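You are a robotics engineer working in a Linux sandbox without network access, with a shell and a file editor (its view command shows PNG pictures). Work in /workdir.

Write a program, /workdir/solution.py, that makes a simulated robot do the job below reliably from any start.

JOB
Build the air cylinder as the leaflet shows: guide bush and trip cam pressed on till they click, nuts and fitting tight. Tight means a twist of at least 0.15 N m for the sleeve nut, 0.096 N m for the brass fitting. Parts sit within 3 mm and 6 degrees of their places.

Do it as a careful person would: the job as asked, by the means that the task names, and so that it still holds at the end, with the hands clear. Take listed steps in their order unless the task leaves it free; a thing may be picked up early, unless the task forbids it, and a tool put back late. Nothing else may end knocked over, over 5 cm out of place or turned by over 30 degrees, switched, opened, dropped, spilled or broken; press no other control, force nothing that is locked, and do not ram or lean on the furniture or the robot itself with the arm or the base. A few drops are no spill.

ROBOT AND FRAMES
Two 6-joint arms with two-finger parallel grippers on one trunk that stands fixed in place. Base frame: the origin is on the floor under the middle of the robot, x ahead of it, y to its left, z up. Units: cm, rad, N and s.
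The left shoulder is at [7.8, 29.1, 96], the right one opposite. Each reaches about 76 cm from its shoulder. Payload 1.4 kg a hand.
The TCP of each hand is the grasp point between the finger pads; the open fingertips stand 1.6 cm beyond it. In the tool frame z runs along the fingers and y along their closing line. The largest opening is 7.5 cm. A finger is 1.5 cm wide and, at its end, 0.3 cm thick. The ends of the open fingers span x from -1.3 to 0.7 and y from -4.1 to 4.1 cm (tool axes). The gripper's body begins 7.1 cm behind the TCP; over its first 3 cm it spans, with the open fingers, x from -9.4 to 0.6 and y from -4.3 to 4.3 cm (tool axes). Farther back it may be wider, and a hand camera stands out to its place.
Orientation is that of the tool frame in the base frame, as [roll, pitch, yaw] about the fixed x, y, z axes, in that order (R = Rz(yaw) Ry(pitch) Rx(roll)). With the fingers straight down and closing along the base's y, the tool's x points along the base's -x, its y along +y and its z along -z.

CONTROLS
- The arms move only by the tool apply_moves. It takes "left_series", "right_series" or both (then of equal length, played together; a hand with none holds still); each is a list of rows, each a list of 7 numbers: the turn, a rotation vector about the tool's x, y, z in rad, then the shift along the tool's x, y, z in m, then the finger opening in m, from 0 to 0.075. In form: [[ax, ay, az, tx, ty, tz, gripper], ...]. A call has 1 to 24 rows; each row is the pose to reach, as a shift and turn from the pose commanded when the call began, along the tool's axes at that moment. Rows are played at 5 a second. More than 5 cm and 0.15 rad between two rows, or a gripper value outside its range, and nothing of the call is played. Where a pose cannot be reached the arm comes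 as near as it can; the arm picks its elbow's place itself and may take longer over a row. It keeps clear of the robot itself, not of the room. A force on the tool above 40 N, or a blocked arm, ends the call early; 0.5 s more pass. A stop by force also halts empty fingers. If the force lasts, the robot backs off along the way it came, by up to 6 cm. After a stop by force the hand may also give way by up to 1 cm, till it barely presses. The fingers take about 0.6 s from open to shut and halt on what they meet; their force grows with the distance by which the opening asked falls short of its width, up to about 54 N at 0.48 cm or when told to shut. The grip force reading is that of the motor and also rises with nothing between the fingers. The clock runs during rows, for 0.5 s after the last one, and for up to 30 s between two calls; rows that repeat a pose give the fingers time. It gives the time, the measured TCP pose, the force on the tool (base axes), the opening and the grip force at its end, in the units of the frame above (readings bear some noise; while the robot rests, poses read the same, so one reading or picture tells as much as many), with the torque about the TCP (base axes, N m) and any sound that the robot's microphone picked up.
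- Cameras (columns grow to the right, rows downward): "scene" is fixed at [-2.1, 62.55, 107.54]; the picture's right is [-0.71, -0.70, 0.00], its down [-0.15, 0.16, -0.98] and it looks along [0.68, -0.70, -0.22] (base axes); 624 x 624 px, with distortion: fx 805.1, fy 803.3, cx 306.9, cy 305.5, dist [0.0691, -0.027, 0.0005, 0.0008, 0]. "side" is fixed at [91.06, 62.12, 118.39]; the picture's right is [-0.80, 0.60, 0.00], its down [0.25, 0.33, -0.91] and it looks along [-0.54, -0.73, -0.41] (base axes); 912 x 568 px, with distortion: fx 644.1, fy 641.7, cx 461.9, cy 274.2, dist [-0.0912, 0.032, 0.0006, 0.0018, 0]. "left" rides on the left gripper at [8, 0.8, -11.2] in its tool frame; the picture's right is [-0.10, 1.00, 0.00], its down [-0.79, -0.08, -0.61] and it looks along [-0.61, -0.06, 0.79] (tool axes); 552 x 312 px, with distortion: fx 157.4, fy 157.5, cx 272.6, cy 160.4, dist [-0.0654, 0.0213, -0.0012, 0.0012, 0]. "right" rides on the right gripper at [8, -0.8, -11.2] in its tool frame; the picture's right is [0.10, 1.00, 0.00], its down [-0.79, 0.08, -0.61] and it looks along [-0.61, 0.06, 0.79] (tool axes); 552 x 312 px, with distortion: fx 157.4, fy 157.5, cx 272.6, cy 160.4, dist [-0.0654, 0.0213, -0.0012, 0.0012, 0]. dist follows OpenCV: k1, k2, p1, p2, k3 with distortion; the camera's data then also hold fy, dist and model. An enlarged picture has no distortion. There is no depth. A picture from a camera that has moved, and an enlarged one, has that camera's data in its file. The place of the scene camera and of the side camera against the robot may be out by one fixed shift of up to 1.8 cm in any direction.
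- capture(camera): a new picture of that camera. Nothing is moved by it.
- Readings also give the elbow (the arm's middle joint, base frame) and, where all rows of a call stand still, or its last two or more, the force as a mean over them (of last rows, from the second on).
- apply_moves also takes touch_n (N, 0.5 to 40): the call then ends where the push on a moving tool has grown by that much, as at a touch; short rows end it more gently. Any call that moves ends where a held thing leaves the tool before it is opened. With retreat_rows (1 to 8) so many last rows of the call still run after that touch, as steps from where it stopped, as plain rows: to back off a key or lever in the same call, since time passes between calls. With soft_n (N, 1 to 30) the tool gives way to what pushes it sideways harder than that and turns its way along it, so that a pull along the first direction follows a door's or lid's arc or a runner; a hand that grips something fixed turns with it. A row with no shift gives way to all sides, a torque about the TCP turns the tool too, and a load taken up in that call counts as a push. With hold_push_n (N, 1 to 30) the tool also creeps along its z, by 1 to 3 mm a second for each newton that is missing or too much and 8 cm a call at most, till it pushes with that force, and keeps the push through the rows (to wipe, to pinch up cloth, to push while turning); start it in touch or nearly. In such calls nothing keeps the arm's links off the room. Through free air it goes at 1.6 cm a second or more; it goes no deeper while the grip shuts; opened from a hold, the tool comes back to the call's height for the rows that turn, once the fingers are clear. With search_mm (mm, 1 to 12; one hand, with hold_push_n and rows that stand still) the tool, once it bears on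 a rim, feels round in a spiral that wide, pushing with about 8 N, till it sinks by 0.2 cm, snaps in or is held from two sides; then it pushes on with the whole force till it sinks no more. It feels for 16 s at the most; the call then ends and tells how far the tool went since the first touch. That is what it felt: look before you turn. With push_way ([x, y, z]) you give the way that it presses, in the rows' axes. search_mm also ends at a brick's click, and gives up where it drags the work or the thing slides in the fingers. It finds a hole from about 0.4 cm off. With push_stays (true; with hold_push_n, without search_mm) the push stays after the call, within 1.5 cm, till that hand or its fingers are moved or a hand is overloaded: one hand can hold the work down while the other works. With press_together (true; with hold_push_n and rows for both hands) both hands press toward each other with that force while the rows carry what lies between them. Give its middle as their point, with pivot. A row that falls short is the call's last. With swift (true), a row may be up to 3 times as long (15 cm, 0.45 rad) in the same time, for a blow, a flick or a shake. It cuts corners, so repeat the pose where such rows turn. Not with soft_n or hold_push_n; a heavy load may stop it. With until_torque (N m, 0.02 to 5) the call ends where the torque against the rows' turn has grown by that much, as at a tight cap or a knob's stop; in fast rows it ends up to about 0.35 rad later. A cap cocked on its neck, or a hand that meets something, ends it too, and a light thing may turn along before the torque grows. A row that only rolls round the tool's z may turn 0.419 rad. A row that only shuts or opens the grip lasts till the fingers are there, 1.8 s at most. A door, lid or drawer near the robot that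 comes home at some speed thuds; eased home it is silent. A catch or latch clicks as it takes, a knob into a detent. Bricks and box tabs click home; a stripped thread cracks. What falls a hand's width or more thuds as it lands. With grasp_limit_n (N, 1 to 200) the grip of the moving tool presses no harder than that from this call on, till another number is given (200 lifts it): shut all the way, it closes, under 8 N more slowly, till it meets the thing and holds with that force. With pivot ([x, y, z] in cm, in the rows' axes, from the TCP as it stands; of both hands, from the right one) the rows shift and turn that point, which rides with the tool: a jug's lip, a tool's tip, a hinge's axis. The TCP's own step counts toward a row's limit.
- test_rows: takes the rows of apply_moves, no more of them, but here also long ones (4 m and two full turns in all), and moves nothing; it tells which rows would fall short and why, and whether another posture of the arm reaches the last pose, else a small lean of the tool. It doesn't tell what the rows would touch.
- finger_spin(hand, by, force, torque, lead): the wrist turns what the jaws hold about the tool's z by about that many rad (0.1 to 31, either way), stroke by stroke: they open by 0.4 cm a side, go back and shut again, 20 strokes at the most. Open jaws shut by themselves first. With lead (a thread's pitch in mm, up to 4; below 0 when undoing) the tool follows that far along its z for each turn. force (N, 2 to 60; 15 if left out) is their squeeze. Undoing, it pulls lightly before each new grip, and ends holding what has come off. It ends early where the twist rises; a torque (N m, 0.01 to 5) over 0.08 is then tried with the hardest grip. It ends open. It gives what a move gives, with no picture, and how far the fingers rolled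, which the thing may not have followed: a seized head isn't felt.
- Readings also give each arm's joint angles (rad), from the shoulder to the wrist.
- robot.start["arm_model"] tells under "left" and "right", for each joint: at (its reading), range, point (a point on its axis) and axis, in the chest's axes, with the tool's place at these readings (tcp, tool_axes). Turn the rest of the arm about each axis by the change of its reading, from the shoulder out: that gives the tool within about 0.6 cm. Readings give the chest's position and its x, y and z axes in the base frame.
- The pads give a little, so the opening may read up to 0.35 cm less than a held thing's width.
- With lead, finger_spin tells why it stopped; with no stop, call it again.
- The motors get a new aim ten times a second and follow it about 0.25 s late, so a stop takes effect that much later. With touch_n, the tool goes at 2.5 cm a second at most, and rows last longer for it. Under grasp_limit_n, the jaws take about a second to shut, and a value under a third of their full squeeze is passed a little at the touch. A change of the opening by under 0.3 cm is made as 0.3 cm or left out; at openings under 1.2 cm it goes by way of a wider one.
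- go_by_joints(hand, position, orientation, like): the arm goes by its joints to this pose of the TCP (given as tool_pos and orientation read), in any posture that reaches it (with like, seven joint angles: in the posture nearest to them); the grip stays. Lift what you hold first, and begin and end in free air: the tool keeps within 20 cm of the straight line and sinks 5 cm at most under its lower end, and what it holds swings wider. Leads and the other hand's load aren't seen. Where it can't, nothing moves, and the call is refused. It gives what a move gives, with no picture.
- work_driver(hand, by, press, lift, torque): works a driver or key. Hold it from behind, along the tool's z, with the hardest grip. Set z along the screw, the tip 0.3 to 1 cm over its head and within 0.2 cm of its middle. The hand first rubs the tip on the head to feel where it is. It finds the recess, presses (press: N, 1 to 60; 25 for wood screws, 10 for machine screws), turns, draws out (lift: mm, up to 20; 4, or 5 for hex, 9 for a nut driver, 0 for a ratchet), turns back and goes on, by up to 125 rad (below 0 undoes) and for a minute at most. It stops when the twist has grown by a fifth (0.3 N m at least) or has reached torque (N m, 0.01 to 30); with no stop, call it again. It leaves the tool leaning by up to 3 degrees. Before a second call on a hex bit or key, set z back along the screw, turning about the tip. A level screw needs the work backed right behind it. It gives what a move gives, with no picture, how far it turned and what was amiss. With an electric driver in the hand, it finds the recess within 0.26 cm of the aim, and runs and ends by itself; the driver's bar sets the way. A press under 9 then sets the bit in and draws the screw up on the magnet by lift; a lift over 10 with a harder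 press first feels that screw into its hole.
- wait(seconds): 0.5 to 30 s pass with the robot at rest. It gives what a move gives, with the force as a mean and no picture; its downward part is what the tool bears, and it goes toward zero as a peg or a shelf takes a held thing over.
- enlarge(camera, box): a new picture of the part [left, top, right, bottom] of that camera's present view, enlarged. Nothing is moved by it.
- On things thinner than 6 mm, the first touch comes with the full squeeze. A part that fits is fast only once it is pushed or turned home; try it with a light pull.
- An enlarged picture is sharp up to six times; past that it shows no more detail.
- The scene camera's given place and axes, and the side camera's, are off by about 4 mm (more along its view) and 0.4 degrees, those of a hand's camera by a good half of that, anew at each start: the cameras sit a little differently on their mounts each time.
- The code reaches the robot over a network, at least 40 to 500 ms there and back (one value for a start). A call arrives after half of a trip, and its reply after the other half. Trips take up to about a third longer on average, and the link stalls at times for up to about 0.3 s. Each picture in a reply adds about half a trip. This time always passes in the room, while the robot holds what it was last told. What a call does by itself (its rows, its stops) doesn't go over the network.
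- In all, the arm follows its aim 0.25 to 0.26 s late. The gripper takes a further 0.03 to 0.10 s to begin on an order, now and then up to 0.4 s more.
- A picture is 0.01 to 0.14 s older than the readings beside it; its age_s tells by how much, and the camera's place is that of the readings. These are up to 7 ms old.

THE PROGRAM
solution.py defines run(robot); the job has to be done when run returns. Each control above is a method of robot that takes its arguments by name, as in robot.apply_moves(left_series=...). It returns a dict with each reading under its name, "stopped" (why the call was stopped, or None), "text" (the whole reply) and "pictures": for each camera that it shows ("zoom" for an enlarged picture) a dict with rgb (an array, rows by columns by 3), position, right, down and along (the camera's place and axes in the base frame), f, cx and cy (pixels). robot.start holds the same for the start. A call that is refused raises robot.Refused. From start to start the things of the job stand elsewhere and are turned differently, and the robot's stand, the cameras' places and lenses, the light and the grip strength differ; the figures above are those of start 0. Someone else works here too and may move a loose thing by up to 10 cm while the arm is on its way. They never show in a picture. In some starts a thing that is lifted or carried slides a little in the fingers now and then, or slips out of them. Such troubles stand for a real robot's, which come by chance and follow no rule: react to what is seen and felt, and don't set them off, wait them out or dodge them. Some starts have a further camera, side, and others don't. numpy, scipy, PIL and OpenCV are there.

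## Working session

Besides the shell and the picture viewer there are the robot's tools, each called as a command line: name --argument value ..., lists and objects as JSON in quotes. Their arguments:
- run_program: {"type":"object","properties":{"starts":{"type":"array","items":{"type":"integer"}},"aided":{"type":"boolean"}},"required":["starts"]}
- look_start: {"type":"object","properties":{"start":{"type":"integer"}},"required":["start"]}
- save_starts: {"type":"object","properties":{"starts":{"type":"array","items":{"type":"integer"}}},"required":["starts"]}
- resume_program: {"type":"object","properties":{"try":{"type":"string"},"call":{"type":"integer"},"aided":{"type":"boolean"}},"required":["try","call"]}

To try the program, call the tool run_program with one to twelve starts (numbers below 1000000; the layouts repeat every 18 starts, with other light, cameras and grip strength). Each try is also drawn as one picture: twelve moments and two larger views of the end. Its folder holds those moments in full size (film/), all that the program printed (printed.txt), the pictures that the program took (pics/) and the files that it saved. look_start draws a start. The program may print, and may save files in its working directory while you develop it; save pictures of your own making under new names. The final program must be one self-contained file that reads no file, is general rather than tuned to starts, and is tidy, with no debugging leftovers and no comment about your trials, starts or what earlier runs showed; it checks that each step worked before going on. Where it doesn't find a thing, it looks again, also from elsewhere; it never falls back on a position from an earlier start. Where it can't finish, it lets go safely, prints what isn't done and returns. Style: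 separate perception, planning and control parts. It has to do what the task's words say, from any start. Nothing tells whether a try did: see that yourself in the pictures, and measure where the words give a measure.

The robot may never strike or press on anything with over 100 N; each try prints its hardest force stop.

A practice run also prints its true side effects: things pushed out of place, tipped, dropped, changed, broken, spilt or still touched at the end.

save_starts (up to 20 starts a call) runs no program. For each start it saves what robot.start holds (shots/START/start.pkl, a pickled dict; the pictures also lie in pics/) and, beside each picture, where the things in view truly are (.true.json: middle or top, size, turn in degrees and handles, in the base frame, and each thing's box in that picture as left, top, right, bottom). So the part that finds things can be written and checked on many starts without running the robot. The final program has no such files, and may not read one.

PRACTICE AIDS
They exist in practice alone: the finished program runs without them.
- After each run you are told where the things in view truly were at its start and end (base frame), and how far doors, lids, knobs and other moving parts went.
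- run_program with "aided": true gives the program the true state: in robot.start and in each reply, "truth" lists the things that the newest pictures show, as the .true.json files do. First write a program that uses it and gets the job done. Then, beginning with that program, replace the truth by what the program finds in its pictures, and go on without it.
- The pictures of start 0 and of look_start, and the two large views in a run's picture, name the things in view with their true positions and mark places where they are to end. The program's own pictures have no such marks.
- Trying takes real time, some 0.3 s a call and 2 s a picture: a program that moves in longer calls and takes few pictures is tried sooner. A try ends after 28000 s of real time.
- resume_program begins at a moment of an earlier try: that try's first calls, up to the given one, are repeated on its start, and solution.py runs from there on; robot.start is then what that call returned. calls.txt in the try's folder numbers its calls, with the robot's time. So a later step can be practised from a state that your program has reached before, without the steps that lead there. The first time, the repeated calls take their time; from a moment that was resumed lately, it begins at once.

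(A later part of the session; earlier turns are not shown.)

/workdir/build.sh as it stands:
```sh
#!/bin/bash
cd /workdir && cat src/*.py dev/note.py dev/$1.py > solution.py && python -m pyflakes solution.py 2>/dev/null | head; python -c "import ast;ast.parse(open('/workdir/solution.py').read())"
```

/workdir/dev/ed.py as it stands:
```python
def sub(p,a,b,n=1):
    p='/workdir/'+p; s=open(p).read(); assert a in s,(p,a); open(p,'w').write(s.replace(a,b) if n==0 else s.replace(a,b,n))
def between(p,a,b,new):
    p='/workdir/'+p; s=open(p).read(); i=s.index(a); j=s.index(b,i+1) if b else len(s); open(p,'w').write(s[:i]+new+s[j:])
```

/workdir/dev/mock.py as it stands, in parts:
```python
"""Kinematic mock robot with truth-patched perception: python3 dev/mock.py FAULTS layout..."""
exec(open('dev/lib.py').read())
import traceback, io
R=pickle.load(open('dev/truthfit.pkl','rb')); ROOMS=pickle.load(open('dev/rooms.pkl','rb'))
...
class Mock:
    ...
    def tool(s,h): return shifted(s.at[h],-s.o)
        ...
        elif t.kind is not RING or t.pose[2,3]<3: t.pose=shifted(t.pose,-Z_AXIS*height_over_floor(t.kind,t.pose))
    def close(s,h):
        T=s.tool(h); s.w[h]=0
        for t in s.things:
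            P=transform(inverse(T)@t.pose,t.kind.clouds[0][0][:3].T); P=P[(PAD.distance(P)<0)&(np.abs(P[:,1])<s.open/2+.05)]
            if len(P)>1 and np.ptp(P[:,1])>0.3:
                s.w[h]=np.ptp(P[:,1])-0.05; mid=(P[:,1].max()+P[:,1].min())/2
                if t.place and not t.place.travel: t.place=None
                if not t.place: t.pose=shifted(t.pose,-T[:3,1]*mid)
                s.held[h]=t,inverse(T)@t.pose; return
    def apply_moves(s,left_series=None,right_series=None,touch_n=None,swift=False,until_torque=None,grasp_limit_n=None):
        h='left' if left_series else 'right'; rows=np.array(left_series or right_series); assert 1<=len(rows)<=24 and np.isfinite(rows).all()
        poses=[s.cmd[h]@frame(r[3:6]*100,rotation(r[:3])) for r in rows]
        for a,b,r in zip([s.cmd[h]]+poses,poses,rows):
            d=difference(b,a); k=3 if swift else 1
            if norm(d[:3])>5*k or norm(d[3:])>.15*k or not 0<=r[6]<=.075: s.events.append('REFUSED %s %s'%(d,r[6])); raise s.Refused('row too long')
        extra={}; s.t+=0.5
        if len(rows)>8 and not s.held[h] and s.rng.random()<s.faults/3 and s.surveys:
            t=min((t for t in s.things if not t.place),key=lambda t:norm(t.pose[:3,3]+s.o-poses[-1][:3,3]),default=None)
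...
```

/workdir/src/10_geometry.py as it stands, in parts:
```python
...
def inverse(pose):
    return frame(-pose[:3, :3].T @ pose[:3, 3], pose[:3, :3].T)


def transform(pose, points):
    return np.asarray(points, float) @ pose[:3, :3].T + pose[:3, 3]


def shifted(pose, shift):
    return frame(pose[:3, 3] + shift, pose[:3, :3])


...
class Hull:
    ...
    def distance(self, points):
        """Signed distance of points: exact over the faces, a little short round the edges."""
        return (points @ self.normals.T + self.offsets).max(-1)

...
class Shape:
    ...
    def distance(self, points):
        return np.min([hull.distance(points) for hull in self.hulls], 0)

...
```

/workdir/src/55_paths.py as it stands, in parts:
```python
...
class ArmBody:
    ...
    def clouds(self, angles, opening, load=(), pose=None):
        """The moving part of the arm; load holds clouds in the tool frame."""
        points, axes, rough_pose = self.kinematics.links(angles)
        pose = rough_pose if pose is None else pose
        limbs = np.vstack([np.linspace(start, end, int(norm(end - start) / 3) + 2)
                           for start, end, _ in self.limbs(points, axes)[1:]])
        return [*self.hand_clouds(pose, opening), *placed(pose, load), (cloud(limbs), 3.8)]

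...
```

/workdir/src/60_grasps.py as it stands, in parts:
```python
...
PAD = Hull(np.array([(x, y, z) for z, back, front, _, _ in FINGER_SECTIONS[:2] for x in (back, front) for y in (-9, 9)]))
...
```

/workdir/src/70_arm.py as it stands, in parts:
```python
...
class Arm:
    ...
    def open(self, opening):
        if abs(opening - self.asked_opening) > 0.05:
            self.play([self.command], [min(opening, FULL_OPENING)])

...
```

```bash
cd /workdir && grep -v "find \| hand \|travel\|settle" /tmp/mock/10.txt | sed 's/  */ /g' | cut -c1-200 | sed -n '/STEP 6/,$p' | head -30; sed -n 20,50p dev/lib.py
```

```text
 263 #253 STEP 6 press on the guide bush
 263 #253 misfit guide bush 71.04 
 263 #253 PLAN guide bush 1.5 [r t20 l-20 r2 c0.0 at [-17.5 3. 0.9]] [r t19 l-20 r5 c0.9 at [ 0. 0. 14.5]]
 276 #260 lying guide bush merit 0.85 [ 0.008 -0.02 -0.048 0.002 -0.006 0.004] 
 279 #262 grip width 2.21 of 2.30 force 0
 285 #268 held guide bush merit 0.85 n 300 [ 0.006 -0.006 -0.049 -0.01 0.003 -0.004] 
 285 #268 guide piston merit 0.85 n 300 [ 0.035 -0.015 0.03 -0.004 0.002 0.008] 
 289 #274 held guide bush merit 0.85 n 300 [-0.023 0.046 0.004 0.01 -0.001 -0.003] 
 289 #274 insert 0 miss [-0.039 -0.041 -0.011] stirred False caught True F [0, 0, 0]
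 293 #280 lying guide bush merit 0.85 [-0.023 0.015 0.064 0.005 0.007 -0.001] 
 293 #280 misfit guide bush 0.21 IN
 302 #286 lying guide bush merit 0.85 [-0.008 -0.058 -0.053 -0.005 0.007 -0.002] 
 308 #289 grip width 1.08 of 2.30 force 0
 311 #291 SETBACK the fingers did not close on the guide bush
 320 #297 lying guide bush merit 0.85 [ 0.018 0.024 -0.032 -0.003 -0.015 0.007] 
 325 #300 grip width 1.07 of 2.30 force 0
 328 #302 SETBACK the fingers did not close on the guide bush
 345 #311 lying guide bush merit 0.85 [0.003 0.035 0.059 0.003 0.008 0.005] 
 350 #314 grip width 1.08 of 2.30 force 0
 353 #316 SETBACK the fingers did not close on the guide bush
 363 #322 lying guide bush merit 0.85 [ 0.01 -0.029 -0.03 -0.002 -0.005 0. ] 
 368 #325 grip width 1.08 of 2.30 force 0
 371 #327 SETBACK the fingers did not close on the guide bush
 379 #333 lying guide bush merit 0.85 [ 0.011 0.008 -0.02 -0.004 -0.004 -0.007] 
 384 #336 grip width 1.07 of 2.30 force 0
 387 #338 SETBACK the fingers did not close on the guide bush
 399 #345 lying guide bush merit 0.85 [-0.011 0.023 0.006 0.007 0.008 0.003] 
 404 #348 grip width 1.11 of 2.30 force 0
 407 #350 SETBACK the fingers did not close on the guide bush
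 419 #357 lying guide bush merit 0.85 [-0.009 0.016 -0.051 -0.005 -0.005 -0.006] 
def shot(s):
    st=pickle.load(open(f'/workdir/shots/{s}/start.pkl','rb')); T={}
    for c in st['pictures']:
        for t in json.load(open(f'/workdir/shots/{s}/pics/000_{c}.true.json'))['things']: T[(t['name'],tuple(t['centre']))]=t
    tr=list(T.values()); o=np.mean([t['centre'] for t in tr if 'washer' in t['name']],0)+[12.5,0,-1.1]
    return st,tr,o
KINDS={'buffer ring':RING,'cylinder barrel':BARREL,'rodded piston':PISTON,'return spring':SPRING,'front cap':CAP,'guide bush':BUSH,'nylon washer':WASHER,'sleeve nut':NUT,'trip cam':CAM,'brass fitting':FITTING}
def rpose(r,h): return frame(r[h+'_tool_pos'],Rotation.from_euler('xyz',r[h+'_orientation']).as_matrix())
def crop(V,X,rad,out=200,bodies=()):
    u=V.project(X); s=max(8,rad*V.scale_at(X)); k=out/(2*s)
    im=cv2.warpAffine(V.rgb,np.array([[k,0,out/2-k*u[0]],[0,k,out/2-k*u[1]]]),(out,out),flags=cv2.INTER_CUBIC)
    for b in bodies:
        P,_=visible_edges(V,*b,[],rad/25)
        for q in (V.project(P)-u)*k+out/2:
            if abs(q).max()<2e3: cv2.circle(im,(int(q[0]*16),int(q[1]*16)),8,(255,0,255),-1,cv2.LINE_AA,4)
    return im
def note(*a): print(*a)
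def trace_fit(*a): pass
def dict_view(d):
    bl=[]
    for hs,p in d['blockers']:
        s=Shape()
        for h in hs: s.add_hull(h)
        bl.append((s,p))
    return View(d['camera'],d,d['pose'],bl)
def survey(s):
    d=pickle.load(open(glob.glob(f'/workdir/runs/0[01]?_start{s}/survey.pkl')[-1] if s not in(19,31) else f'/workdir/runs/009_start{s}/survey.pkl','rb'))
    return d,[dict_view(v) for v in d['views']]
def trace_way(c,w): c.log=w
def trace_found(f,found):
    f.log=[(round(float(m),2),p[:3,3].round(1).tolist(),p[:3,2].round(1).tolist()) for p,m in found]; return f.log
```

```bash
cd /workdir && export OMP_NUM_THREADS=1 OPENBLAS_NUM_THREADS=1 && python3 - <<'E'
exec(open('dev/ed.py').read())
between('dev/mock.py',"    def close(s,h):","    def apply_moves",'''    def close(s,h):
        T=s.tool(h); s.w[h]=0; best=None
        for t in s.things:
            P=transform(inverse(T)@t.pose,t.kind.clouds[0][0][:3].T); P=P[(PAD.distance(P)<0)&(np.abs(P[:,1])<s.open/2+.05)]
            if len(P)>1 and np.ptp(P[:,1])>0.3 and (not best or np.ptp(P[:,1])>np.ptp(best[1][:,1])): best=t,P
        if best:
            t,P=best; s.w[h]=np.ptp(P[:,1])-0.05; mid=(P[:,1].max()+P[:,1].min())/2
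            if t.place and not t.place.travel: t.place=None
            if not t.place: t.pose=shifted(t.pose,-T[:3,1]*mid)
            s.held[h]=t,inverse(T)@t.pose
''')
sub('dev/mock.py',"import traceback, io","import traceback, io, warnings; warnings.simplefilter('ignore')")
E
cat dev/ed.py; sed -n '/def close/,/def apply_moves/p' dev/mock.py | tail -4; time timeout 570 python3 dev/mock.py 0 10 0 | cut -c1-900
```

```text
def sub(p,a,b,n=1):
    p='/workdir/'+p; s=open(p).read(); assert a in s,(p,a); open(p,'w').write(s.replace(a,b) if n==0 else s.replace(a,b,n))
def between(p,a,b,new):
    p='/workdir/'+p; s=open(p).read(); i=s.index(a); j=s.index(b,i+1) if b else len(s); open(p,'w').write(s[:i]+new+s[j:])
            if t.place and not t.place.travel: t.place=None
            if not t.place: t.pose=shifted(t.pose,-T[:3,1]*mid)
            s.held[h]=t,inverse(T)@t.pose
    def apply_moves(s,left_series=None,right_series=None,touch_n=None,swift=False,until_torque=None,grasp_limit_n=None):
0 92s sim 1662s calls 1130 surveys 1 ok [] hits {} [] 
    The cylinder is built. 
10 201s sim 1481s calls 1001 surveys 1 ok [] hits {} [] 
    The cylinder is built. 
real	3m22.449s
user	4m46.231s
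sys	0m4.827s
```

```bash
cd /workdir && export OMP_NUM_THREADS=1 OPENBLAS_NUM_THREADS=1 && cat > dev/e12.py <<'E'


_plain_trace_call, _plain_note, _SETBACKS = trace_call, note, [0]


def note(*words):
    _plain_note(*words)
    _SETBACKS[0] += words[0] == "SETBACK"


def trace_call(*a):
    _plain_trace_call(*a)
    if _time.time() - _T0 > 4500 or _SETBACKS[0] > 9:
        raise RuntimeError("dev stop")
E
./build.sh e12; mkdir -p /tmp/mocksrc; (nohup python3 dev/mock.py 0 1 2 3 4 5 6 7 8 9 11 12 13 14 15 16 17 > /tmp/mock0.txt 2>&1; cp -r /tmp/mock /tmp/mock_nofault; nohup python3 dev/mock.py 0.15 0 10 1 3 6 9 13 16 > /tmp/mock1.txt 2>&1 ) > /dev/null 2>&1 &
sleep 2
```

```text
(no output)
```

run_program --starts '[0,10,6,5]' --aided true

```text
start 0: the program crashed; ended at 1086 s after 598 calls; force stops 0; side effects: none; picture: runs/020_start0/film.png
truly, at the start (base frame, cm): buffer ring middle [42.3, 17.9, 75.3], turned -109.0 degrees; cylinder barrel middle [51.5, 25.0, 79.0], turned -35.0 degrees; rodded piston middle [71.1, 12.4, 81.0], turned -96.0 degrees; return spring middle [68.8, 2.8, 77.8], turned -57.0 degrees; front cap middle [65.3, 26.4, 76.4], turned 15.0 degrees; nylon washer middle [46.6, 8.8, 75.9], turned -90.0 degrees; nylon washer middle [46.6, 3.6, 75.9], turned -90.0 degrees; nylon washer middle [46.6, -1.6, 75.9], turned -90.0 degrees; nylon washer middle [46.6, -6.8, 75.9], turned -90.0 degrees; guide bush middle [51.8, 18.8, 75.7], turned 175.0 degrees; sleeve nut middle [52.6, -13.0, 75.9], turned -133.0 degrees; sleeve nut middle [41.9, 2.6, 75.9], turned -62.0 degrees; sleeve nut middle [67.3, -15.7, 75.9], turned -155.0 degrees; sleeve nut middle [41.8, -21.5, 75.9], turned -164.0 degrees; trip cam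 middle [35.6, -5.9, 75.2], turned 131.0 degrees; brass fitting middle [39.8, -11.3, 75.7], turned -85.0 degrees
truly, at the end (base frame, cm): buffer ring middle [59.3, 1.0, 78.5], turned -93.0 degrees; cylinder barrel middle [59.2, 1.0, 82.2], turned -8.0 degrees; rodded piston middle [59.3, 1.0, 85.2], turned -171.0 degrees; return spring middle [59.2, 1.0, 83.4], turned -46.0 degrees; front cap middle [59.2, 1.0, 87.6], turned 0.0 degrees; nylon washer middle [46.6, 8.8, 75.9], turned -90.0 degrees; nylon washer middle [46.6, 3.6, 75.9], turned -90.0 degrees; nylon washer middle [46.6, -1.6, 75.9], turned -90.0 degrees; nylon washer middle [46.7, -6.8, 75.9], turned -90.0 degrees; guide bush middle [59.3, 0.9, 89.3], turned -159.0 degrees; sleeve nut middle [52.8, -13.2, 75.9], turned -43.0 degrees; sleeve nut middle [42.2, 2.7, 75.9], turned 27.0 degrees; sleeve nut middle [67.3, -15.4, 75.9], turned 115.0 degrees; sleeve nut middle [41.7, -21.2, 75.9], turned 107.0 degrees; trip cam middle [35.6, -5.9, 75.2], turned 131.0 degrees; brass fitting middle [40.2, -11.3, 75.7], turned 1.0 degrees
Setback: the barrel slipped out of the fingers.
Setback: the barrel slipped out of the fingers.
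Setback: the front cap cannot be made out in the fingers.
Setback: the guide bush cannot be made out in the fingers.
Setback: the guide bush does not click.
Setback: the guide bush does not click.
Setback: the guide bush does not click.
Setback: the guide bush does not click.
Setback: the guide bush does not click.
Setback: the guide bush does not click.
Traceback (most recent call last):
  File "solution.py", line 2703, in run
    if not job.carry_out(action):
           ~~~~~~~~~~~~~^^^^^^^^
  File "solution.py", line 2626, in carry_out
    action()
    ~~~~~~^^
  File "solution.py", line 2676, in press_on
    self.fastener.press(part)
    ~~~~~~~~~~~~~~~~~~~^^^^^^
  File "solution.py", line 2510, in press
    with self.handler.visit(hold) as arm:
         ~~~~~~~~~~~~~~~~~~^^^^^^
  File "solution.py", line 2298, in visit
    self.go_over(hold)
    ~~~~~~~~~~~~^^^^^^
  File "solution.py", line 2291, in go_over
    self.surveyor.go(hold.arm, hold.arm.kinematics.angles(hold.top), hold.opening)
    ~~~~~~~~~~~~~~~~^^^^^^^^^^^^^^^^^^^^^^^^^^^^^^^^^^^^^^^^^^^^^^^^^^^^^^^^^^^^^^
  File "solution.py", line 2159, in go
    self.park(self.rig.other(arm))
    ~~~~~~~~~^^^^^^^^^^^^^^^^^^^^^
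  File "solution.py", line 2170, in park
    arm.travel(self.parking[arm], self.obstacles(arm))
    ~~~~~~~~~~^^^^^^^^^^^^^^^^^^^^^^^^^^^^^^^^^^^^^^^^
  File "solution.py", line 1934, in travel
    if not self.sweep([self.chain.angles(self.command), *corners[1:]]):
           ~~~~~~~~~~^^^^^^^^^^^^^^^^^^^^^^^^^^^^^^^^^^^^^^^^^^^^^^^^^
  File "solution.py", line 1924, in sweep
    return self.play(commands)
           ~~~~~~~~~^^^^^^^^^^
  File "solution.py", line 1886, in play
    reply = self.rig.call("apply_moves", **{f"{self.side}_series": np.array(rows).tolist()}, **options)
  File "solution.py", line 1989, in call
    trace_call(self, control, arguments, reply)
    ~~~~~~~~~~^^^^^^^^^^^^^^^^^^^^^^^^^^^^^^^^^
  File "solution.py", line 2845, in trace_call
    raise RuntimeError("dev stop")
RuntimeError: dev stop

start 10: the program crashed; ended at 1102 s after 518 calls; force stops 1, the hardest at 40 N; side effects: none; picture: runs/020_start10/film.png
truly, at the start (base frame, cm): buffer ring middle [26.3, 22.9, 75.3], turned -67.0 degrees; cylinder barrel middle [47.7, 20.5, 79.0], turned 51.0 degrees; rodded piston middle [55.2, 12.4, 81.0], turned -20.0 degrees; return spring middle [25.0, 17.5, 77.8], turned 151.0 degrees; front cap middle [54.3, 0.0, 76.4], turned -88.0 degrees; nylon washer middle [31.6, 3.8, 75.9], turned -90.0 degrees; nylon washer middle [31.6, -1.4, 75.9], turned -90.0 degrees; nylon washer middle [31.6, -6.6, 75.9], turned -90.0 degrees; nylon washer middle [31.6, -11.8, 75.9], turned -90.0 degrees; guide bush middle [26.6, -1.0, 75.7], turned -6.0 degrees; sleeve nut middle [30.7, -29.4, 75.9], turned -12.0 degrees; sleeve nut middle [26.5, -10.0, 75.9], turned 90.0 degrees; sleeve nut middle [44.0, -20.8, 75.9], turned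 -54.0 degrees; sleeve nut middle [26.3, -24.6, 75.9], turned -157.0 degrees; trip cam middle [52.7, -7.5, 76.0], turned 52.0 degrees; brass fitting middle [53.0, -18.3, 75.7], turned 149.0 degrees
truly, at the end (base frame, cm): buffer ring middle [44.3, -4.0, 78.5], turned 33.0 degrees; cylinder barrel middle [44.3, -4.0, 82.2], turned 5.0 degrees; rodded piston middle [44.3, -4.0, 85.2], turned 19.0 degrees; return spring middle [44.4, -4.1, 83.4], turned 75.0 degrees; front cap middle [44.3, -4.0, 87.6], turned 0.0 degrees; nylon washer middle [31.7, 3.8, 75.9], turned -90.0 degrees; nylon washer middle [31.7, -1.4, 75.9], turned -90.0 degrees; nylon washer middle [31.7, -6.6, 75.9], turned -90.0 degrees; nylon washer middle [31.7, -11.8, 75.9], turned -90.0 degrees; guide bush middle [44.3, -4.0, 89.3], turned 174.0 degrees; sleeve nut middle [30.9, -29.2, 75.9], turned 77.0 degrees; sleeve nut middle [26.9, -10.0, 75.9], turned 1.0 degrees; sleeve nut middle [44.3, -20.7, 75.9], turned 35.0 degrees; sleeve nut middle [26.3, -24.3, 75.9], turned 113.0 degrees; trip cam middle [52.8, -7.5, 76.0], turned 52.0 degrees; brass fitting middle [53.3, -18.0, 75.7], turned 60.0 degrees
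Setback: the left arm cannot reach there.
Setback: the guide bush does not click.
Setback: the guide bush does not click.
Setback: the guide bush does not click.
Setback: the guide bush does not click.
Setback: the guide bush does not click.
Setback: the left arm cannot reach there.
Setback: the guide bush does not click.
Setback: the guide bush does not click.
Setback: the right arm cannot reach there.
Traceback (most recent call last):
  File "solution.py", line 2703, in run
    if not job.carry_out(action):
           ~~~~~~~~~~~~~^^^^^^^^
  File "solution.py", line 2626, in carry_out
    action()
    ~~~~~~^^
  File "solution.py", line 2676, in press_on
    self.fastener.press(part)
    ~~~~~~~~~~~~~~~~~~~^^^^^^
  File "solution.py", line 2510, in press
    with self.handler.visit(hold) as arm:
         ~~~~~~~~~~~~~~~~~~^^^^^^
  File "solution.py", line 2298, in visit
    self.go_over(hold)
    ~~~~~~~~~~~~^^^^^^
  File "solution.py", line 2291, in go_over
    self.surveyor.go(hold.arm, hold.arm.kinematics.angles(hold.top), hold.opening)
    ~~~~~~~~~~~~~~~~^^^^^^^^^^^^^^^^^^^^^^^^^^^^^^^^^^^^^^^^^^^^^^^^^^^^^^^^^^^^^^
  File "solution.py", line 2159, in go
    self.park(self.rig.other(arm))
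    ~~~~~~~~~^^^^^^^^^^^^^^^^^^^^^
  File "solution.py", line 2170, in park
    arm.travel(self.parking[arm], self.obstacles(arm))
    ~~~~~~~~~~^^^^^^^^^^^^^^^^^^^^^^^^^^^^^^^^^^^^^^^^
  File "solution.py", line 1934, in travel
    if not self.sweep([self.chain.angles(self.command), *corners[1:]]):
           ~~~~~~~~~~^^^^^^^^^^^^^^^^^^^^^^^^^^^^^^^^^^^^^^^^^^^^^^^^^
  File "solution.py", line 1924, in sweep
    return self.play(commands)
           ~~~~~~~~~^^^^^^^^^^
  File "solution.py", line 1886, in play
    reply = self.rig.call("apply_moves", **{f"{self.side}_series": np.array(rows).tolist()}, **options)
  File "solution.py", line 1989, in call
    trace_call(self, control, arguments, reply)
    ~~~~~~~~~~^^^^^^^^^^^^^^^^^^^^^^^^^^^^^^^^^
  File "solution.py", line 2845, in trace_call
    raise RuntimeError("dev stop")
RuntimeError: dev stop

start 6: the program crashed; ended at 589 s after 378 calls; force stops 2, the hardest at 40 N; side effects: none; picture: runs/020_start6/film.png
truly, at the start (base frame, cm): buffer ring middle [34.3, -6.4, 75.3], turned -135.0 degrees; cylinder barrel middle [38.2, 25.9, 78.6], turned 5.0 degrees; rodded piston middle [62.4, 8.1, 81.0], turned -178.0 degrees; return spring middle [68.3, 23.2, 77.0], turned -98.0 degrees; front cap middle [46.6, 20.4, 76.4], turned -91.0 degrees; nylon washer middle [41.6, 3.8, 75.9], turned -90.0 degrees; nylon washer middle [41.6, -1.4, 75.9], turned -90.0 degrees; nylon washer middle [41.6, -6.6, 75.9], turned -90.0 degrees; nylon washer middle [41.6, -11.8, 75.9], turned -90.0 degrees; guide bush middle [63.7, 13.2, 75.7], turned 79.0 degrees; sleeve nut middle [64.4, -23.2, 75.9], turned -22.0 degrees; sleeve nut middle [46.8, 1.5, 75.9], turned 92.0 degrees; sleeve nut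 middle [36.9, -16.4, 75.9], turned 14.0 degrees; sleeve nut middle [50.1, -17.2, 75.9], turned -100.0 degrees; trip cam middle [35.3, -21.4, 76.0], turned -152.0 degrees; brass fitting middle [46.2, -3.9, 75.7], turned 36.0 degrees
truly, at the end (base frame, cm): buffer ring middle [57.6, -9.2, 78.9], turned 134.0 degrees; cylinder barrel middle [57.6, -9.0, 82.6], turned -34.0 degrees; rodded piston middle [57.5, -8.9, 85.6], turned 124.0 degrees; return spring middle [57.5, -8.9, 83.8], turned -148.0 degrees; front cap middle [57.5, -8.8, 88.0], turned -65.0 degrees; nylon washer middle [41.6, 3.5, 75.9], turned -90.0 degrees; nylon washer middle [41.6, -1.7, 75.9], turned -90.0 degrees; nylon washer middle [41.6, -6.9, 75.9], turned -90.0 degrees; nylon washer middle [41.6, -12.1, 75.9], turned -90.0 degrees; guide bush middle [57.5, -8.7, 89.7], turned 73.0 degrees; sleeve nut middle [64.5, -23.2, 75.9], turned 63.0 degrees; sleeve nut middle [47.1, 1.3, 75.9], turned 6.0 degrees; sleeve nut middle [36.9, -16.4, 75.9], turned 101.0 degrees; sleeve nut middle [52.6, -19.2, 75.8], turned 11.0 degrees; trip cam middle [35.3, -21.7, 76.0], turned -152.0 degrees; brass fitting middle [46.4, -4.4, 75.7], turned -37.0 degrees
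Setback: the left arm cannot reach there.
Setback: the guide bush does not click.
Setback: the right arm was stopped on its way.
Setback: the right arm was stopped on its way.
Setback: the guide bush is not where it should be.
Traceback (most recent call last):
  File "solution.py", line 2703, in run
    if not job.carry_out(action):
           ~~~~~~~~~~~~~^^^^^^^^
  File "solution.py", line 2626, in carry_out
    action()
    ~~~~~~^^
  File "solution.py", line 2674, in press_on
    part = self.put_in(place)
  File "solution.py", line 2657, in put_in
    part = self.scene.part_in(place) or (arm.held if arm else self.loose_part_for(place))
                                                              ~~~~~~~~~~~~~~~~~~~^^^^^^^
  File "solution.py", line 2639, in loose_part_for
    self.surveyor.survey()
    ~~~~~~~~~~~~~~~~~~~~^^
  File "solution.py", line 2207, in survey
    self.scene.update(views)
    ~~~~~~~~~~~~~~~~~^^^^^^^
  File "solution.py", line 1127, in update
    poses += PartFinder(views, finder.bodies, perched=True).find(kind, len(parts) - len(poses))
             ~~~~~~~~~~~~~~~~~~~~~~~~~~~~~~~~~~~~~~~~~~~~~~~~~~~^^^^^^^^^^^^^^^^^^^^^^^^^^^^^^^
  File "solution.py", line 932, in find
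    proposals = self.propose(kind, agreement, seeds) if seeds.any() else []
                ~~~~~~~~~~~~^^^^^^^^^^^^^^^^^^^^^^^^
  File "solution.py", line 970, in propose
    places, scores = rate(self.volume.points[random.choice(len(weights), count, p=weights / weights.sum())]
                                             ~~~~~~~~~~~~~^^^^^^^^^^^^^^^^^^^^^^^^^^^^^^^^^^^^^^^^^^^^^^^^
  File "numpy/random/_generator.pyx", line 885, in numpy.random._generator.Generator.choice
ValueError: p must be 1-dimensional

start 5: the program ran to its end; ended at 2016 s after 1091 calls; force stops 1, the hardest at 44 N; side effects: none; picture: runs/020_start5/film.png
truly, at the start (base frame, cm): buffer ring middle [31.0, -5.9, 75.3], turned 18.0 degrees; cylinder barrel middle [50.3, -7.3, 79.0], turned 156.0 degrees; rodded piston middle [49.6, 10.5, 81.0], turned -52.0 degrees; return spring middle [21.8, 13.5, 77.8], turned -26.0 degrees; front cap middle [20.7, 1.5, 76.4], turned 160.0 degrees; nylon washer middle [26.6, -6.2, 75.9], turned -90.0 degrees; nylon washer middle [26.6, -11.4, 75.9], turned -90.0 degrees; nylon washer middle [26.6, -16.6, 75.9], turned -90.0 degrees; nylon washer middle [26.6, -21.8, 75.9], turned -90.0 degrees; guide bush middle [28.7, 10.4, 75.7], turned 158.0 degrees; sleeve nut middle [44.9, -38.1, 75.9], turned 59.0 degrees; sleeve nut middle [49.6, -38.1, 75.9], turned 180.0 degrees; sleeve nut middle [45.9, -33.0, 75.9], turned 121.0 degrees; sleeve nut middle [19.6, -38.1, 75.8], turned 65.0 degrees; trip cam middle [24.1, -30.7, 76.0], turned 44.0 degrees; brass fitting middle [38.2, 1.7, 75.7], turned -40.0 degrees
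truly, at the end (base frame, cm): buffer ring middle [39.2, -14.0, 78.5], turned -179.0 degrees; cylinder barrel middle [39.1, -13.9, 82.2], turned -174.0 degrees; rodded piston middle [39.1, -14.0, 85.2], turned -14.0 degrees; return spring middle [39.2, -14.0, 83.4], turned -7.0 degrees; front cap middle [39.1, -14.0, 87.6], turned -90.0 degrees; nylon washer middle [37.0, -11.8, 88.2], turned -55.0 degrees; nylon washer middle [41.4, -11.8, 88.2], turned -166.0 degrees; nylon washer middle [41.4, -16.1, 88.2], turned 170.0 degrees; nylon washer middle [36.8, -16.3, 88.2], turned -135.0 degrees; guide bush middle [39.1, -14.0, 89.2], turned -61.0 degrees; sleeve nut middle [41.3, -16.2, 89.9], turned -132.0 degrees; sleeve nut middle [36.9, -11.8, 89.9], turned 125.0 degrees; sleeve nut middle [41.3, -11.8, 89.9], turned -173.0 degrees; sleeve nut middle [36.9, -16.2, 89.9], turned -172.0 degrees; trip cam middle [39.1, -14.0, 91.6], turned 59.0 degrees; brass fitting middle [39.1, -20.4, 79.0], turned -131.0 degrees
Setback: the guide bush does not click.
The cylinder is built.
```

```bash
cd /workdir; cat /tmp/mock0.txt /tmp/mock1.txt | cut -c1-700; cat > dev/lg.sh <<'E'
#!/bin/bash
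# lg.sh RUN [from-pattern] [to-pattern]
grep -v "find \| hand \|travel\|settle\|STATE" /workdir/runs/$1/log.txt | sed 's/  */ /g; s/\[ /[/g' | sed -n "/${2:-.}/,/${3:-XXXXX}/p" | cut -c1-${W:-200}
E
chmod +x dev/lg.sh; dev/lg.sh 020_start6 "STEP 6" | head -80
```

```text
2 226s sim 1555s calls 1062 surveys 1 ok [] hits {} [] 
    The cylinder is built. 
1 300s sim 1528s calls 1012 surveys 1 ok [] hits {189: -0.96} [] 
    The cylinder is built. 
4 256s sim 1630s calls 1089 surveys 1 ok [] hits {} [] 
    The cylinder is built. 
3 401s sim 1572s calls 1024 surveys 1 ok [] hits {183: -0.19, 615: -0.25} [] 
    The cylinder is built. 
6 114s sim 1606s calls 1085 surveys 1 ok [] hits {303: -0.28} [] 
    The cylinder is built. 
5 209s sim 1475s calls 990 surveys 1 ok [] hits {} [] 
    The cylinder is built. 
8 3s sim 0s calls 0 surveys 0 BAD ['buffer ring', 'barrel', 'piston', 'spring', 'front cap', 'washer', 'washer', 'washer', 'washer', 'guide bush', 'sleeve nut', 'sleeve nut', 'sleeve nut', 'sleeve nut', 'trip cam', 'brass fitting'] hits {} ['REFUSED [ 0.696 -0.335  0.996  0.01  -0.047 -0.008] 0.0751', 'REFUSED [ 0.696 -0.335  0.996  0.01  -0.047 -0.008] 0.0751', 'REFUSED [ 0.696 -0.335  0.996  0.01  -0.047 -0.008] 0.0751', 'REFUSED [ 0.696 -0.335  0.996  0.01  -0.047 -0.008] 0.0751', 'REFUSED [ 0.696 -0.335  0.996  0.01  -0.047 -0.008] 0.0751', 'REFUSED [ 0.696 -0.335  0.996  0.01  -0.047 -0.008] 0.0751', 'REFUSED [ 0.696 -0.335  0.996  0.01  -0.047 -0.008] 0.0751', 'REFUSED [ 0.696 -0.335  
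    apply_moves was refused: row too long. apply_moves was refused: row too long. apply_moves was refused: row too long. apply_moves was refused: row too long. apply_moves was refused: row too long. apply_moves was refused: row too long. apply_moves was refused: row too long. apply_moves was refused: row too long. apply_moves was refused: row too long. apply_moves was refused: row too long. apply_moves was refused: row too long. apply_moves was refused: row too long. apply_moves was refused: row too long. apply_moves was refused: row too long. apply_moves was refused: row too long. apply_moves was refused: row too long. apply_moves was refused: row too long. apply_moves was refused: row too 
7 188s sim 1479s calls 997 surveys 1 ok [] hits {} [] 
    The cylinder is built. 
9 165s sim 1536s calls 1035 surveys 1 ok [] hits {} [] 
    The cylinder is built. 
12 2s sim 0s calls 0 surveys 0 BAD ['buffer ring', 'barrel', 'piston', 'spring', 'front cap', 'washer', 'washer', 'washer', 'washer', 'guide bush', 'sleeve nut', 'sleeve nut', 'sleeve nut', 'sleeve nut', 'trip cam', 'brass fitting'] hits {} ['REFUSED [ 0.826 -0.463  0.972  0.02  -0.039 -0.007] 0.0751', 'REFUSED [ 0.826 -0.463  0.972  0.02  -0.039 -0.007] 0.0751', 'REFUSED [ 0.826 -0.463  0.972  0.02  -0.039 -0.007] 0.0751', 'REFUSED [ 0.826 -0.463  0.972  0.02  -0.039 -0.007] 0.0751', 'REFUSED [ 0.826 -0.463  0.972  0.02  -0.039 -0.007] 0.0751', 'REFUSED [ 0.826 -0.463  0.972  0.02  -0.039 -0.007] 0.0751', 'REFUSED [ 0.826 -0.463  0.972  0.02  -0.039 -0.007] 0.0751', 'REFUSED [ 0.826 -0.463 
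    apply_moves was refused: row too long. apply_moves was refused: row too long. apply_moves was refused: row too long. apply_moves was refused: row too long. apply_moves was refused: row too long. apply_moves was refused: row too long. apply_moves was refused: row too long. apply_moves was refused: row too long. apply_moves was refused: row too long. apply_moves was refused: row too long. apply_moves was refused: row too long. apply_moves was refused: row too long. apply_moves was refused: row too long. apply_moves was refused: row too long. apply_moves was refused: row too long. apply_moves was refused: row too long. apply_moves was refused: row too long. apply_moves was refused: row too 
11 126s sim 1557s calls 1048 surveys 1 ok [] hits {} [] 
    The cylinder is built. 
13 121s sim 1629s calls 1090 surveys 1 ok [] hits {231: -0.16} [] 
    The cylinder is built. 
14 111s sim 1393s calls 954 surveys 1 ok [] hits {} [] 
    The cylinder is built. 
15 208s sim 1564s calls 1059 surveys 1 ok [] hits {239: -0.17} [] 
    The cylinder is built. 
16 148s sim 1653s calls 1125 surveys 1 ok [] hits {} [] 
    The cylinder is built. 
17 141s sim 1456s calls 997 surveys 1 ok [] hits {} [] 
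    The cylinder is built. 
0 77s sim 756s calls 851 surveys 10 BAD ['washer', 'washer', 'washer', 'sleeve nut', 'sleeve nut', 'sleeve nut', 'sleeve nut', 'trip cam', 'brass fitting'] hits {} ['slide guide bush', 'perch washer', 'slide washer'] 
    the washer is not where it should be. no way is found to bring the washer to its place. no way is found to bring the washer to its place. no way is found to bring the washer to its place. no way is found to bring the washer to its place. no way is found to bring the washer to its place. no way is found to bring the washer to its place. no way is found to bring the washer to its place. no way is found to bring the washer to its place. no way is found to bring the washer to its place. Not done: put in a washer; put in a washer; put in a washer; screw on a sleeve nut; screw on a sleeve nut; screw on a sleeve nut; screw on a sleeve nut; tighten a sleeve nut; tighten a sleeve nut; tighten a s
10 220s sim 1744s calls 1279 surveys 3 ok [] hits {} ['drop barrel', 'slide washer', 'perch washer', 'slide sleeve nut', 'drop sleeve nut', 'slide sleeve nut', 'perch sleeve nut'] 
    the barrel slipped out of the fingers. the sleeve nut slipped out of the fingers. the sleeve nut has not gone down. the sleeve nut has moved in the fingers. The cylinder is built. 
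1 148s sim 1686s calls 1184 surveys 2 ok [] hits {195: -1.0} ['slide piston', 'perch sleeve nut', 'perch sleeve nut', 'perch sleeve nut', 'moved brass fitting'] 
    the brass fitting is not where it should be. The cylinder is built. 
6 106s sim 1941s calls 1446 surveys 5 ok [] hits {1335: -0.17} ['drop piston', 'slide piston', 'slide piston', 'drop sleeve nut', 'slide sleeve nut', 'moved sleeve nut', 'perch sleeve nut', 'perch sleeve nut', 'slide brass fitting'] 
    the piston slipped out of the fingers. the right arm cannot reach there. the sleeve nut slipped out of the fingers. the sleeve nut is not where it should be. The cylinder is built. 
3 158s sim 872s calls 964 surveys 11 BAD ['washer', 'sleeve nut', 'sleeve nut', 'sleeve nut', 'sleeve nut', 'trip cam', 'brass fitting'] hits {183: -0.19} ['slide buffer ring', 'slide spring', 'perch washer', 'slide washer', 'perch washer', 'slide washer', 'slide washer'] 
    the spring has moved in the fingers. the washer has moved in the fingers. the washer is not where it should be. no way is found to bring the washer to its place. no way is found to bring the washer to its place. no way is found to bring the washer to its place. no way is found to bring the washer to its place. no way is found to bring the washer to its place. no way is found to bring the washer to its place. no way is found to bring the washer to its place. no way is found to bring the washer to its place. no way is found to bring the washer to its place. no way is found to bring the washer to its place. Not done: put in a washer; screw on a sleeve nut; screw on a sleeve nut; screw on a 
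13 69s sim 768s calls 797 surveys 10 BAD ['spring', 'washer', 'washer', 'washer', 'sleeve nut', 'sleeve nut', 'sleeve nut', 'sleeve nut', 'trip cam', 'brass fitting'] hits {241: -0.16} ['slide buffer ring', 'slide barrel', 'slide spring', 'slide spring', 'drop washer'] 
    the barrel has moved in the fingers. the washer slipped out of the fingers. no way is found to bring the washer to its place. no way is found to bring the washer to its place. no way is found to bring the washer to its place. no way is found to bring the washer to its place. no way is found to bring the washer to its place. no way is found to bring the washer to its place. no way is found to bring the washer to its place. no way is found to bring the washer to its place. no way is found to bring the washer to its place. Not done: put in a washer; put in a washer; put in a washer; screw on a sleeve nut; screw on a sleeve nut; screw on a sleeve nut; screw on a sleeve nut; tighten a sleeve 
9 152s sim 1910s calls 1446 surveys 5 BAD ['spring'] hits {567: -0.18} ['slide spring', 'perch washer', 'slide washer', 'perch washer', 'perch sleeve nut', 'drop trip cam', 'moved trip cam', 'slide trip cam'] 
    the washer has moved in the fingers. the washer is not where it should be. the sleeve nut has not gone down. the sleeve nut has not gone down. the trip cam slipped out of the fingers. no trip cam is to be seen. the trip cam is not where it should be. The cylinder is built. 
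16 133s sim 1953s calls 1479 surveys 4 ok [] hits {613: -0.2} ['moved barrel', 'slide front cap', 'slide front cap', 'perch guide bush', 'drop sleeve nut', 'slide sleeve nut', 'perch sleeve nut', 'perch sleeve nut', 'slide sleeve nut'] 
    the barrel is not where it should be. the washer cannot be made out in the fingers. the sleeve nut slipped out of the fingers. the sleeve nut has not gone down. The cylinder is built. 
 718 377 #242 STEP 6 press on the guide bush
 718 377 #242 misfit guide bush 78.80 
 718 377 #242 PLAN guide bush 1.9 [l t50 l50 r2 c0.1 at [9.6 17.2 0.9]] [l t50 l50 r5 c1.1 at [0. 0. 14.5]]
 731 390 #248 lying guide bush merit 0.94 [0.003 -0.009 -0.007 0.006 0.02 -0.001] | at [9.61 17.19 0.94] tilt 0.8 | true [9.6 17.2 0.9] tilt 0
 737 397 #250 grip width 2.21 of 2.30 force 15.9
 750 402 #256 held guide bush merit 0.86 n 557 [-0.012 0.018 -0.109 -0.003 -0.006 0.004] | at [0.08 0.31 19.03] tilt 0.6 | true [0.1 0.3 19. ] tilt 1
 751 402 #256 guide piston merit 0.74 n 225 [-0.015 0.049 -0.007 0.007 0.001 0. ] | at [0.16 -0.04 10.42] tilt 0.5 | true [0.1 0. 10.4] tilt 0
 792 419 #266 held guide bush merit 1.00 n 313 [-0.044 -0.023 -0.068 0.007 0.074 -0.009] | at [0.11 -0.15 15.24] tilt 2.5 | true [0.1 -0.2 15.2] tilt 4
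 792 419 #266 insert 0 miss [-0.018 -0.084 0.771] stirred True caught True F [-2.2, 4.3, 8.3]
 806 424 #272 lying guide bush merit 0.84 [0.028 -0.053 0.009 0.012 0.019 -0.001] | at [0.03 -0.05 14.48] tilt 1.3 | true [0. 0. 14.5] tilt 0
 806 424 #272 misfit guide bush 0.24 IN
 817 434 #277 lying guide bush merit 1.02 [0.031 -0.026 0.025 -0.023 -0.026 -0.001] | at [0.06 -0.08 14.5 ] tilt 0.8 | true [0. 0. 14.5] tilt 0
 825 445 #282 grip width 2.18 of 2.30 force 57.7
 832 447 #283 reply: stopped in row 8 (left hand): the force on the tool changed by as much as was asked; the commanded pose now lies on the row's line, as far along as the tool got {}
 832 447 #283 pressed 16 z 0.02 F [-5.4, 4.7, 1.8] 0 | true [0.1 -0.1 14.5] yaw 52.0 tilt 2 
 844 451 #285 pressed 22 z -0.26 F [-10.5, 10.5, 6.1] 0 | true [0.1 -0.1 14.5] yaw 51.0 tilt 3 
 850 456 #288 SETBACK the left arm cannot reach there
 865 469 #296 lying guide bush merit 0.81 [0.045 0.039 0.002 0.032 -0.027 0.001] | at [0.1 -0.04 14.51] tilt 2.2 | true [0.1 -0.1 14.5] tilt 0
 874 481 #301 grip width 2.18 of 2.30 force 58.3
 881 483 #302 pressed 16 z -0.14 F [-1.7, -4.5, 8.0] 0 | true [0.1 0. 14.5] yaw 51.0 tilt 3 
 892 487 #304 pressed 22 z -0.25 F [-0.3, -7.3, 11.6] 0 | true [0.1 0.1 14.5] yaw 51.0 tilt 3 
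 905 492 #306 pressed 28 z -0.38 F [-2.2, -9.8, 13.3] 0 | true [0.1 0.1 14.5] yaw 52.0 tilt 3 
 919 496 #308 pressed 34 z -0.46 F [-5.7, -10.6, 13.8] 0 | true [0. 0.1 14.5] yaw 54.0 tilt 4 
 947 506 #311 SETBACK the guide bush does not click
 955 508 #312 reply: stopped in row 4 (right hand): the force on the tool passed its limit at 40 N (the readings are from after the stop); the commanded pose is now the measured one {'stops so far': '
 963 510 #313 reply: None {'stops so far': '1, the hardest at 40 N'}
 963 510 #313 SETBACK the right arm was stopped on its way
 976 513 #314 reply: stopped in row 6 (right hand): the force on the tool passed its limit at 40 N (the readings are from after the stop); the commanded pose is now the measured one {'stops so far': '
 979 514 #315 reply: None {'stops so far': '2, the hardest at 40 N'}
 979 514 #315 SETBACK the right arm was stopped on its way
 985 519 #316 reply: None {'stops so far': '2, the hardest at 40 N'}
 991 524 #317 reply: None {'stops so far': '2, the hardest at 40 N'}
 998 524 #321 lying guide bush merit 0.23 [0.37 0.589 0.171 0.018 0.108 0.003] | at [0.47 0.55 14.68] tilt 4.8 | true [3.4 -4.7 14.9] tilt 3
1007 524 #325 lying guide bush merit 0.33 [0.443 0.72 0.16 0.078 0.088 0.005] | at [0.55 0.68 14.67] tilt 6.5 | true [3.4 -4.7 14.9] tilt 3
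1007 524 #325 SETBACK the guide bush is not where it should be
1010 532 #326 reply: None {'stops so far': '2, the hardest at 40 N'}
1014 536 #327 reply: None {'stops so far': '2, the hardest at 40 N'}
1022 541 #333 reply: None {'stops so far': '2, the hardest at 40 N'}
1030 547 #338 reply: None {'stops so far': '2, the hardest at 40 N'}
1039 553 #343 reply: None {'stops so far': '2, the hardest at 40 N'}
1046 558 #346 reply: None {'stops so far': '2, the hardest at 40 N'}
1047 560 #347 reply: None {'stops so far': '2, the hardest at 40 N'}
1050 563 #348 reply: None {'stops so far': '2, the hardest at 40 N'}
1057 568 #354 reply: None {'stops so far': '2, the hardest at 40 N'}
1062 574 #360 reply: None {'stops so far': '2, the hardest at 40 N'}
1068 579 #366 reply: None {'stops so far': '2, the hardest at 40 N'}
1073 584 #369 reply: None {'stops so far': '2, the hardest at 40 N'}
1085 584 #378 check washer merit 1.07 n 270 [-12.508 7.802 1.068]
1088 584 #378 check washer merit 0.95 n 313 [-12.509 2.619 1.07 ]
1088 584 #378 check washer merit 1.09 n 285 [-12.506 -2.588 1.07 ]
1088 584 #378 check washer merit 0.99 n 264 [-12.506 -7.785 1.068]
1092 584 #378 check sleeve nut merit 0.89 n 580 [-17.173 -12.324 1.005]
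1095 584 #378 check sleeve nut merit 0.15 n 706 [-3.356 -12.838 1.221]
1099 584 #378 check sleeve nut merit 0.61 n 500 [10.692 -18.969 0.917]
1101 584 #378 check sleeve nut merit 0.54 n 820 [-7.016 5.082 1.65 ]
1101 584 #378 check trip cam merit 0.99 n 482 [-18.798 -17.415 1.212]
1103 584 #378 check brass fitting merit 0.76 n 744 [-7.601 -0.219 0.817]
```

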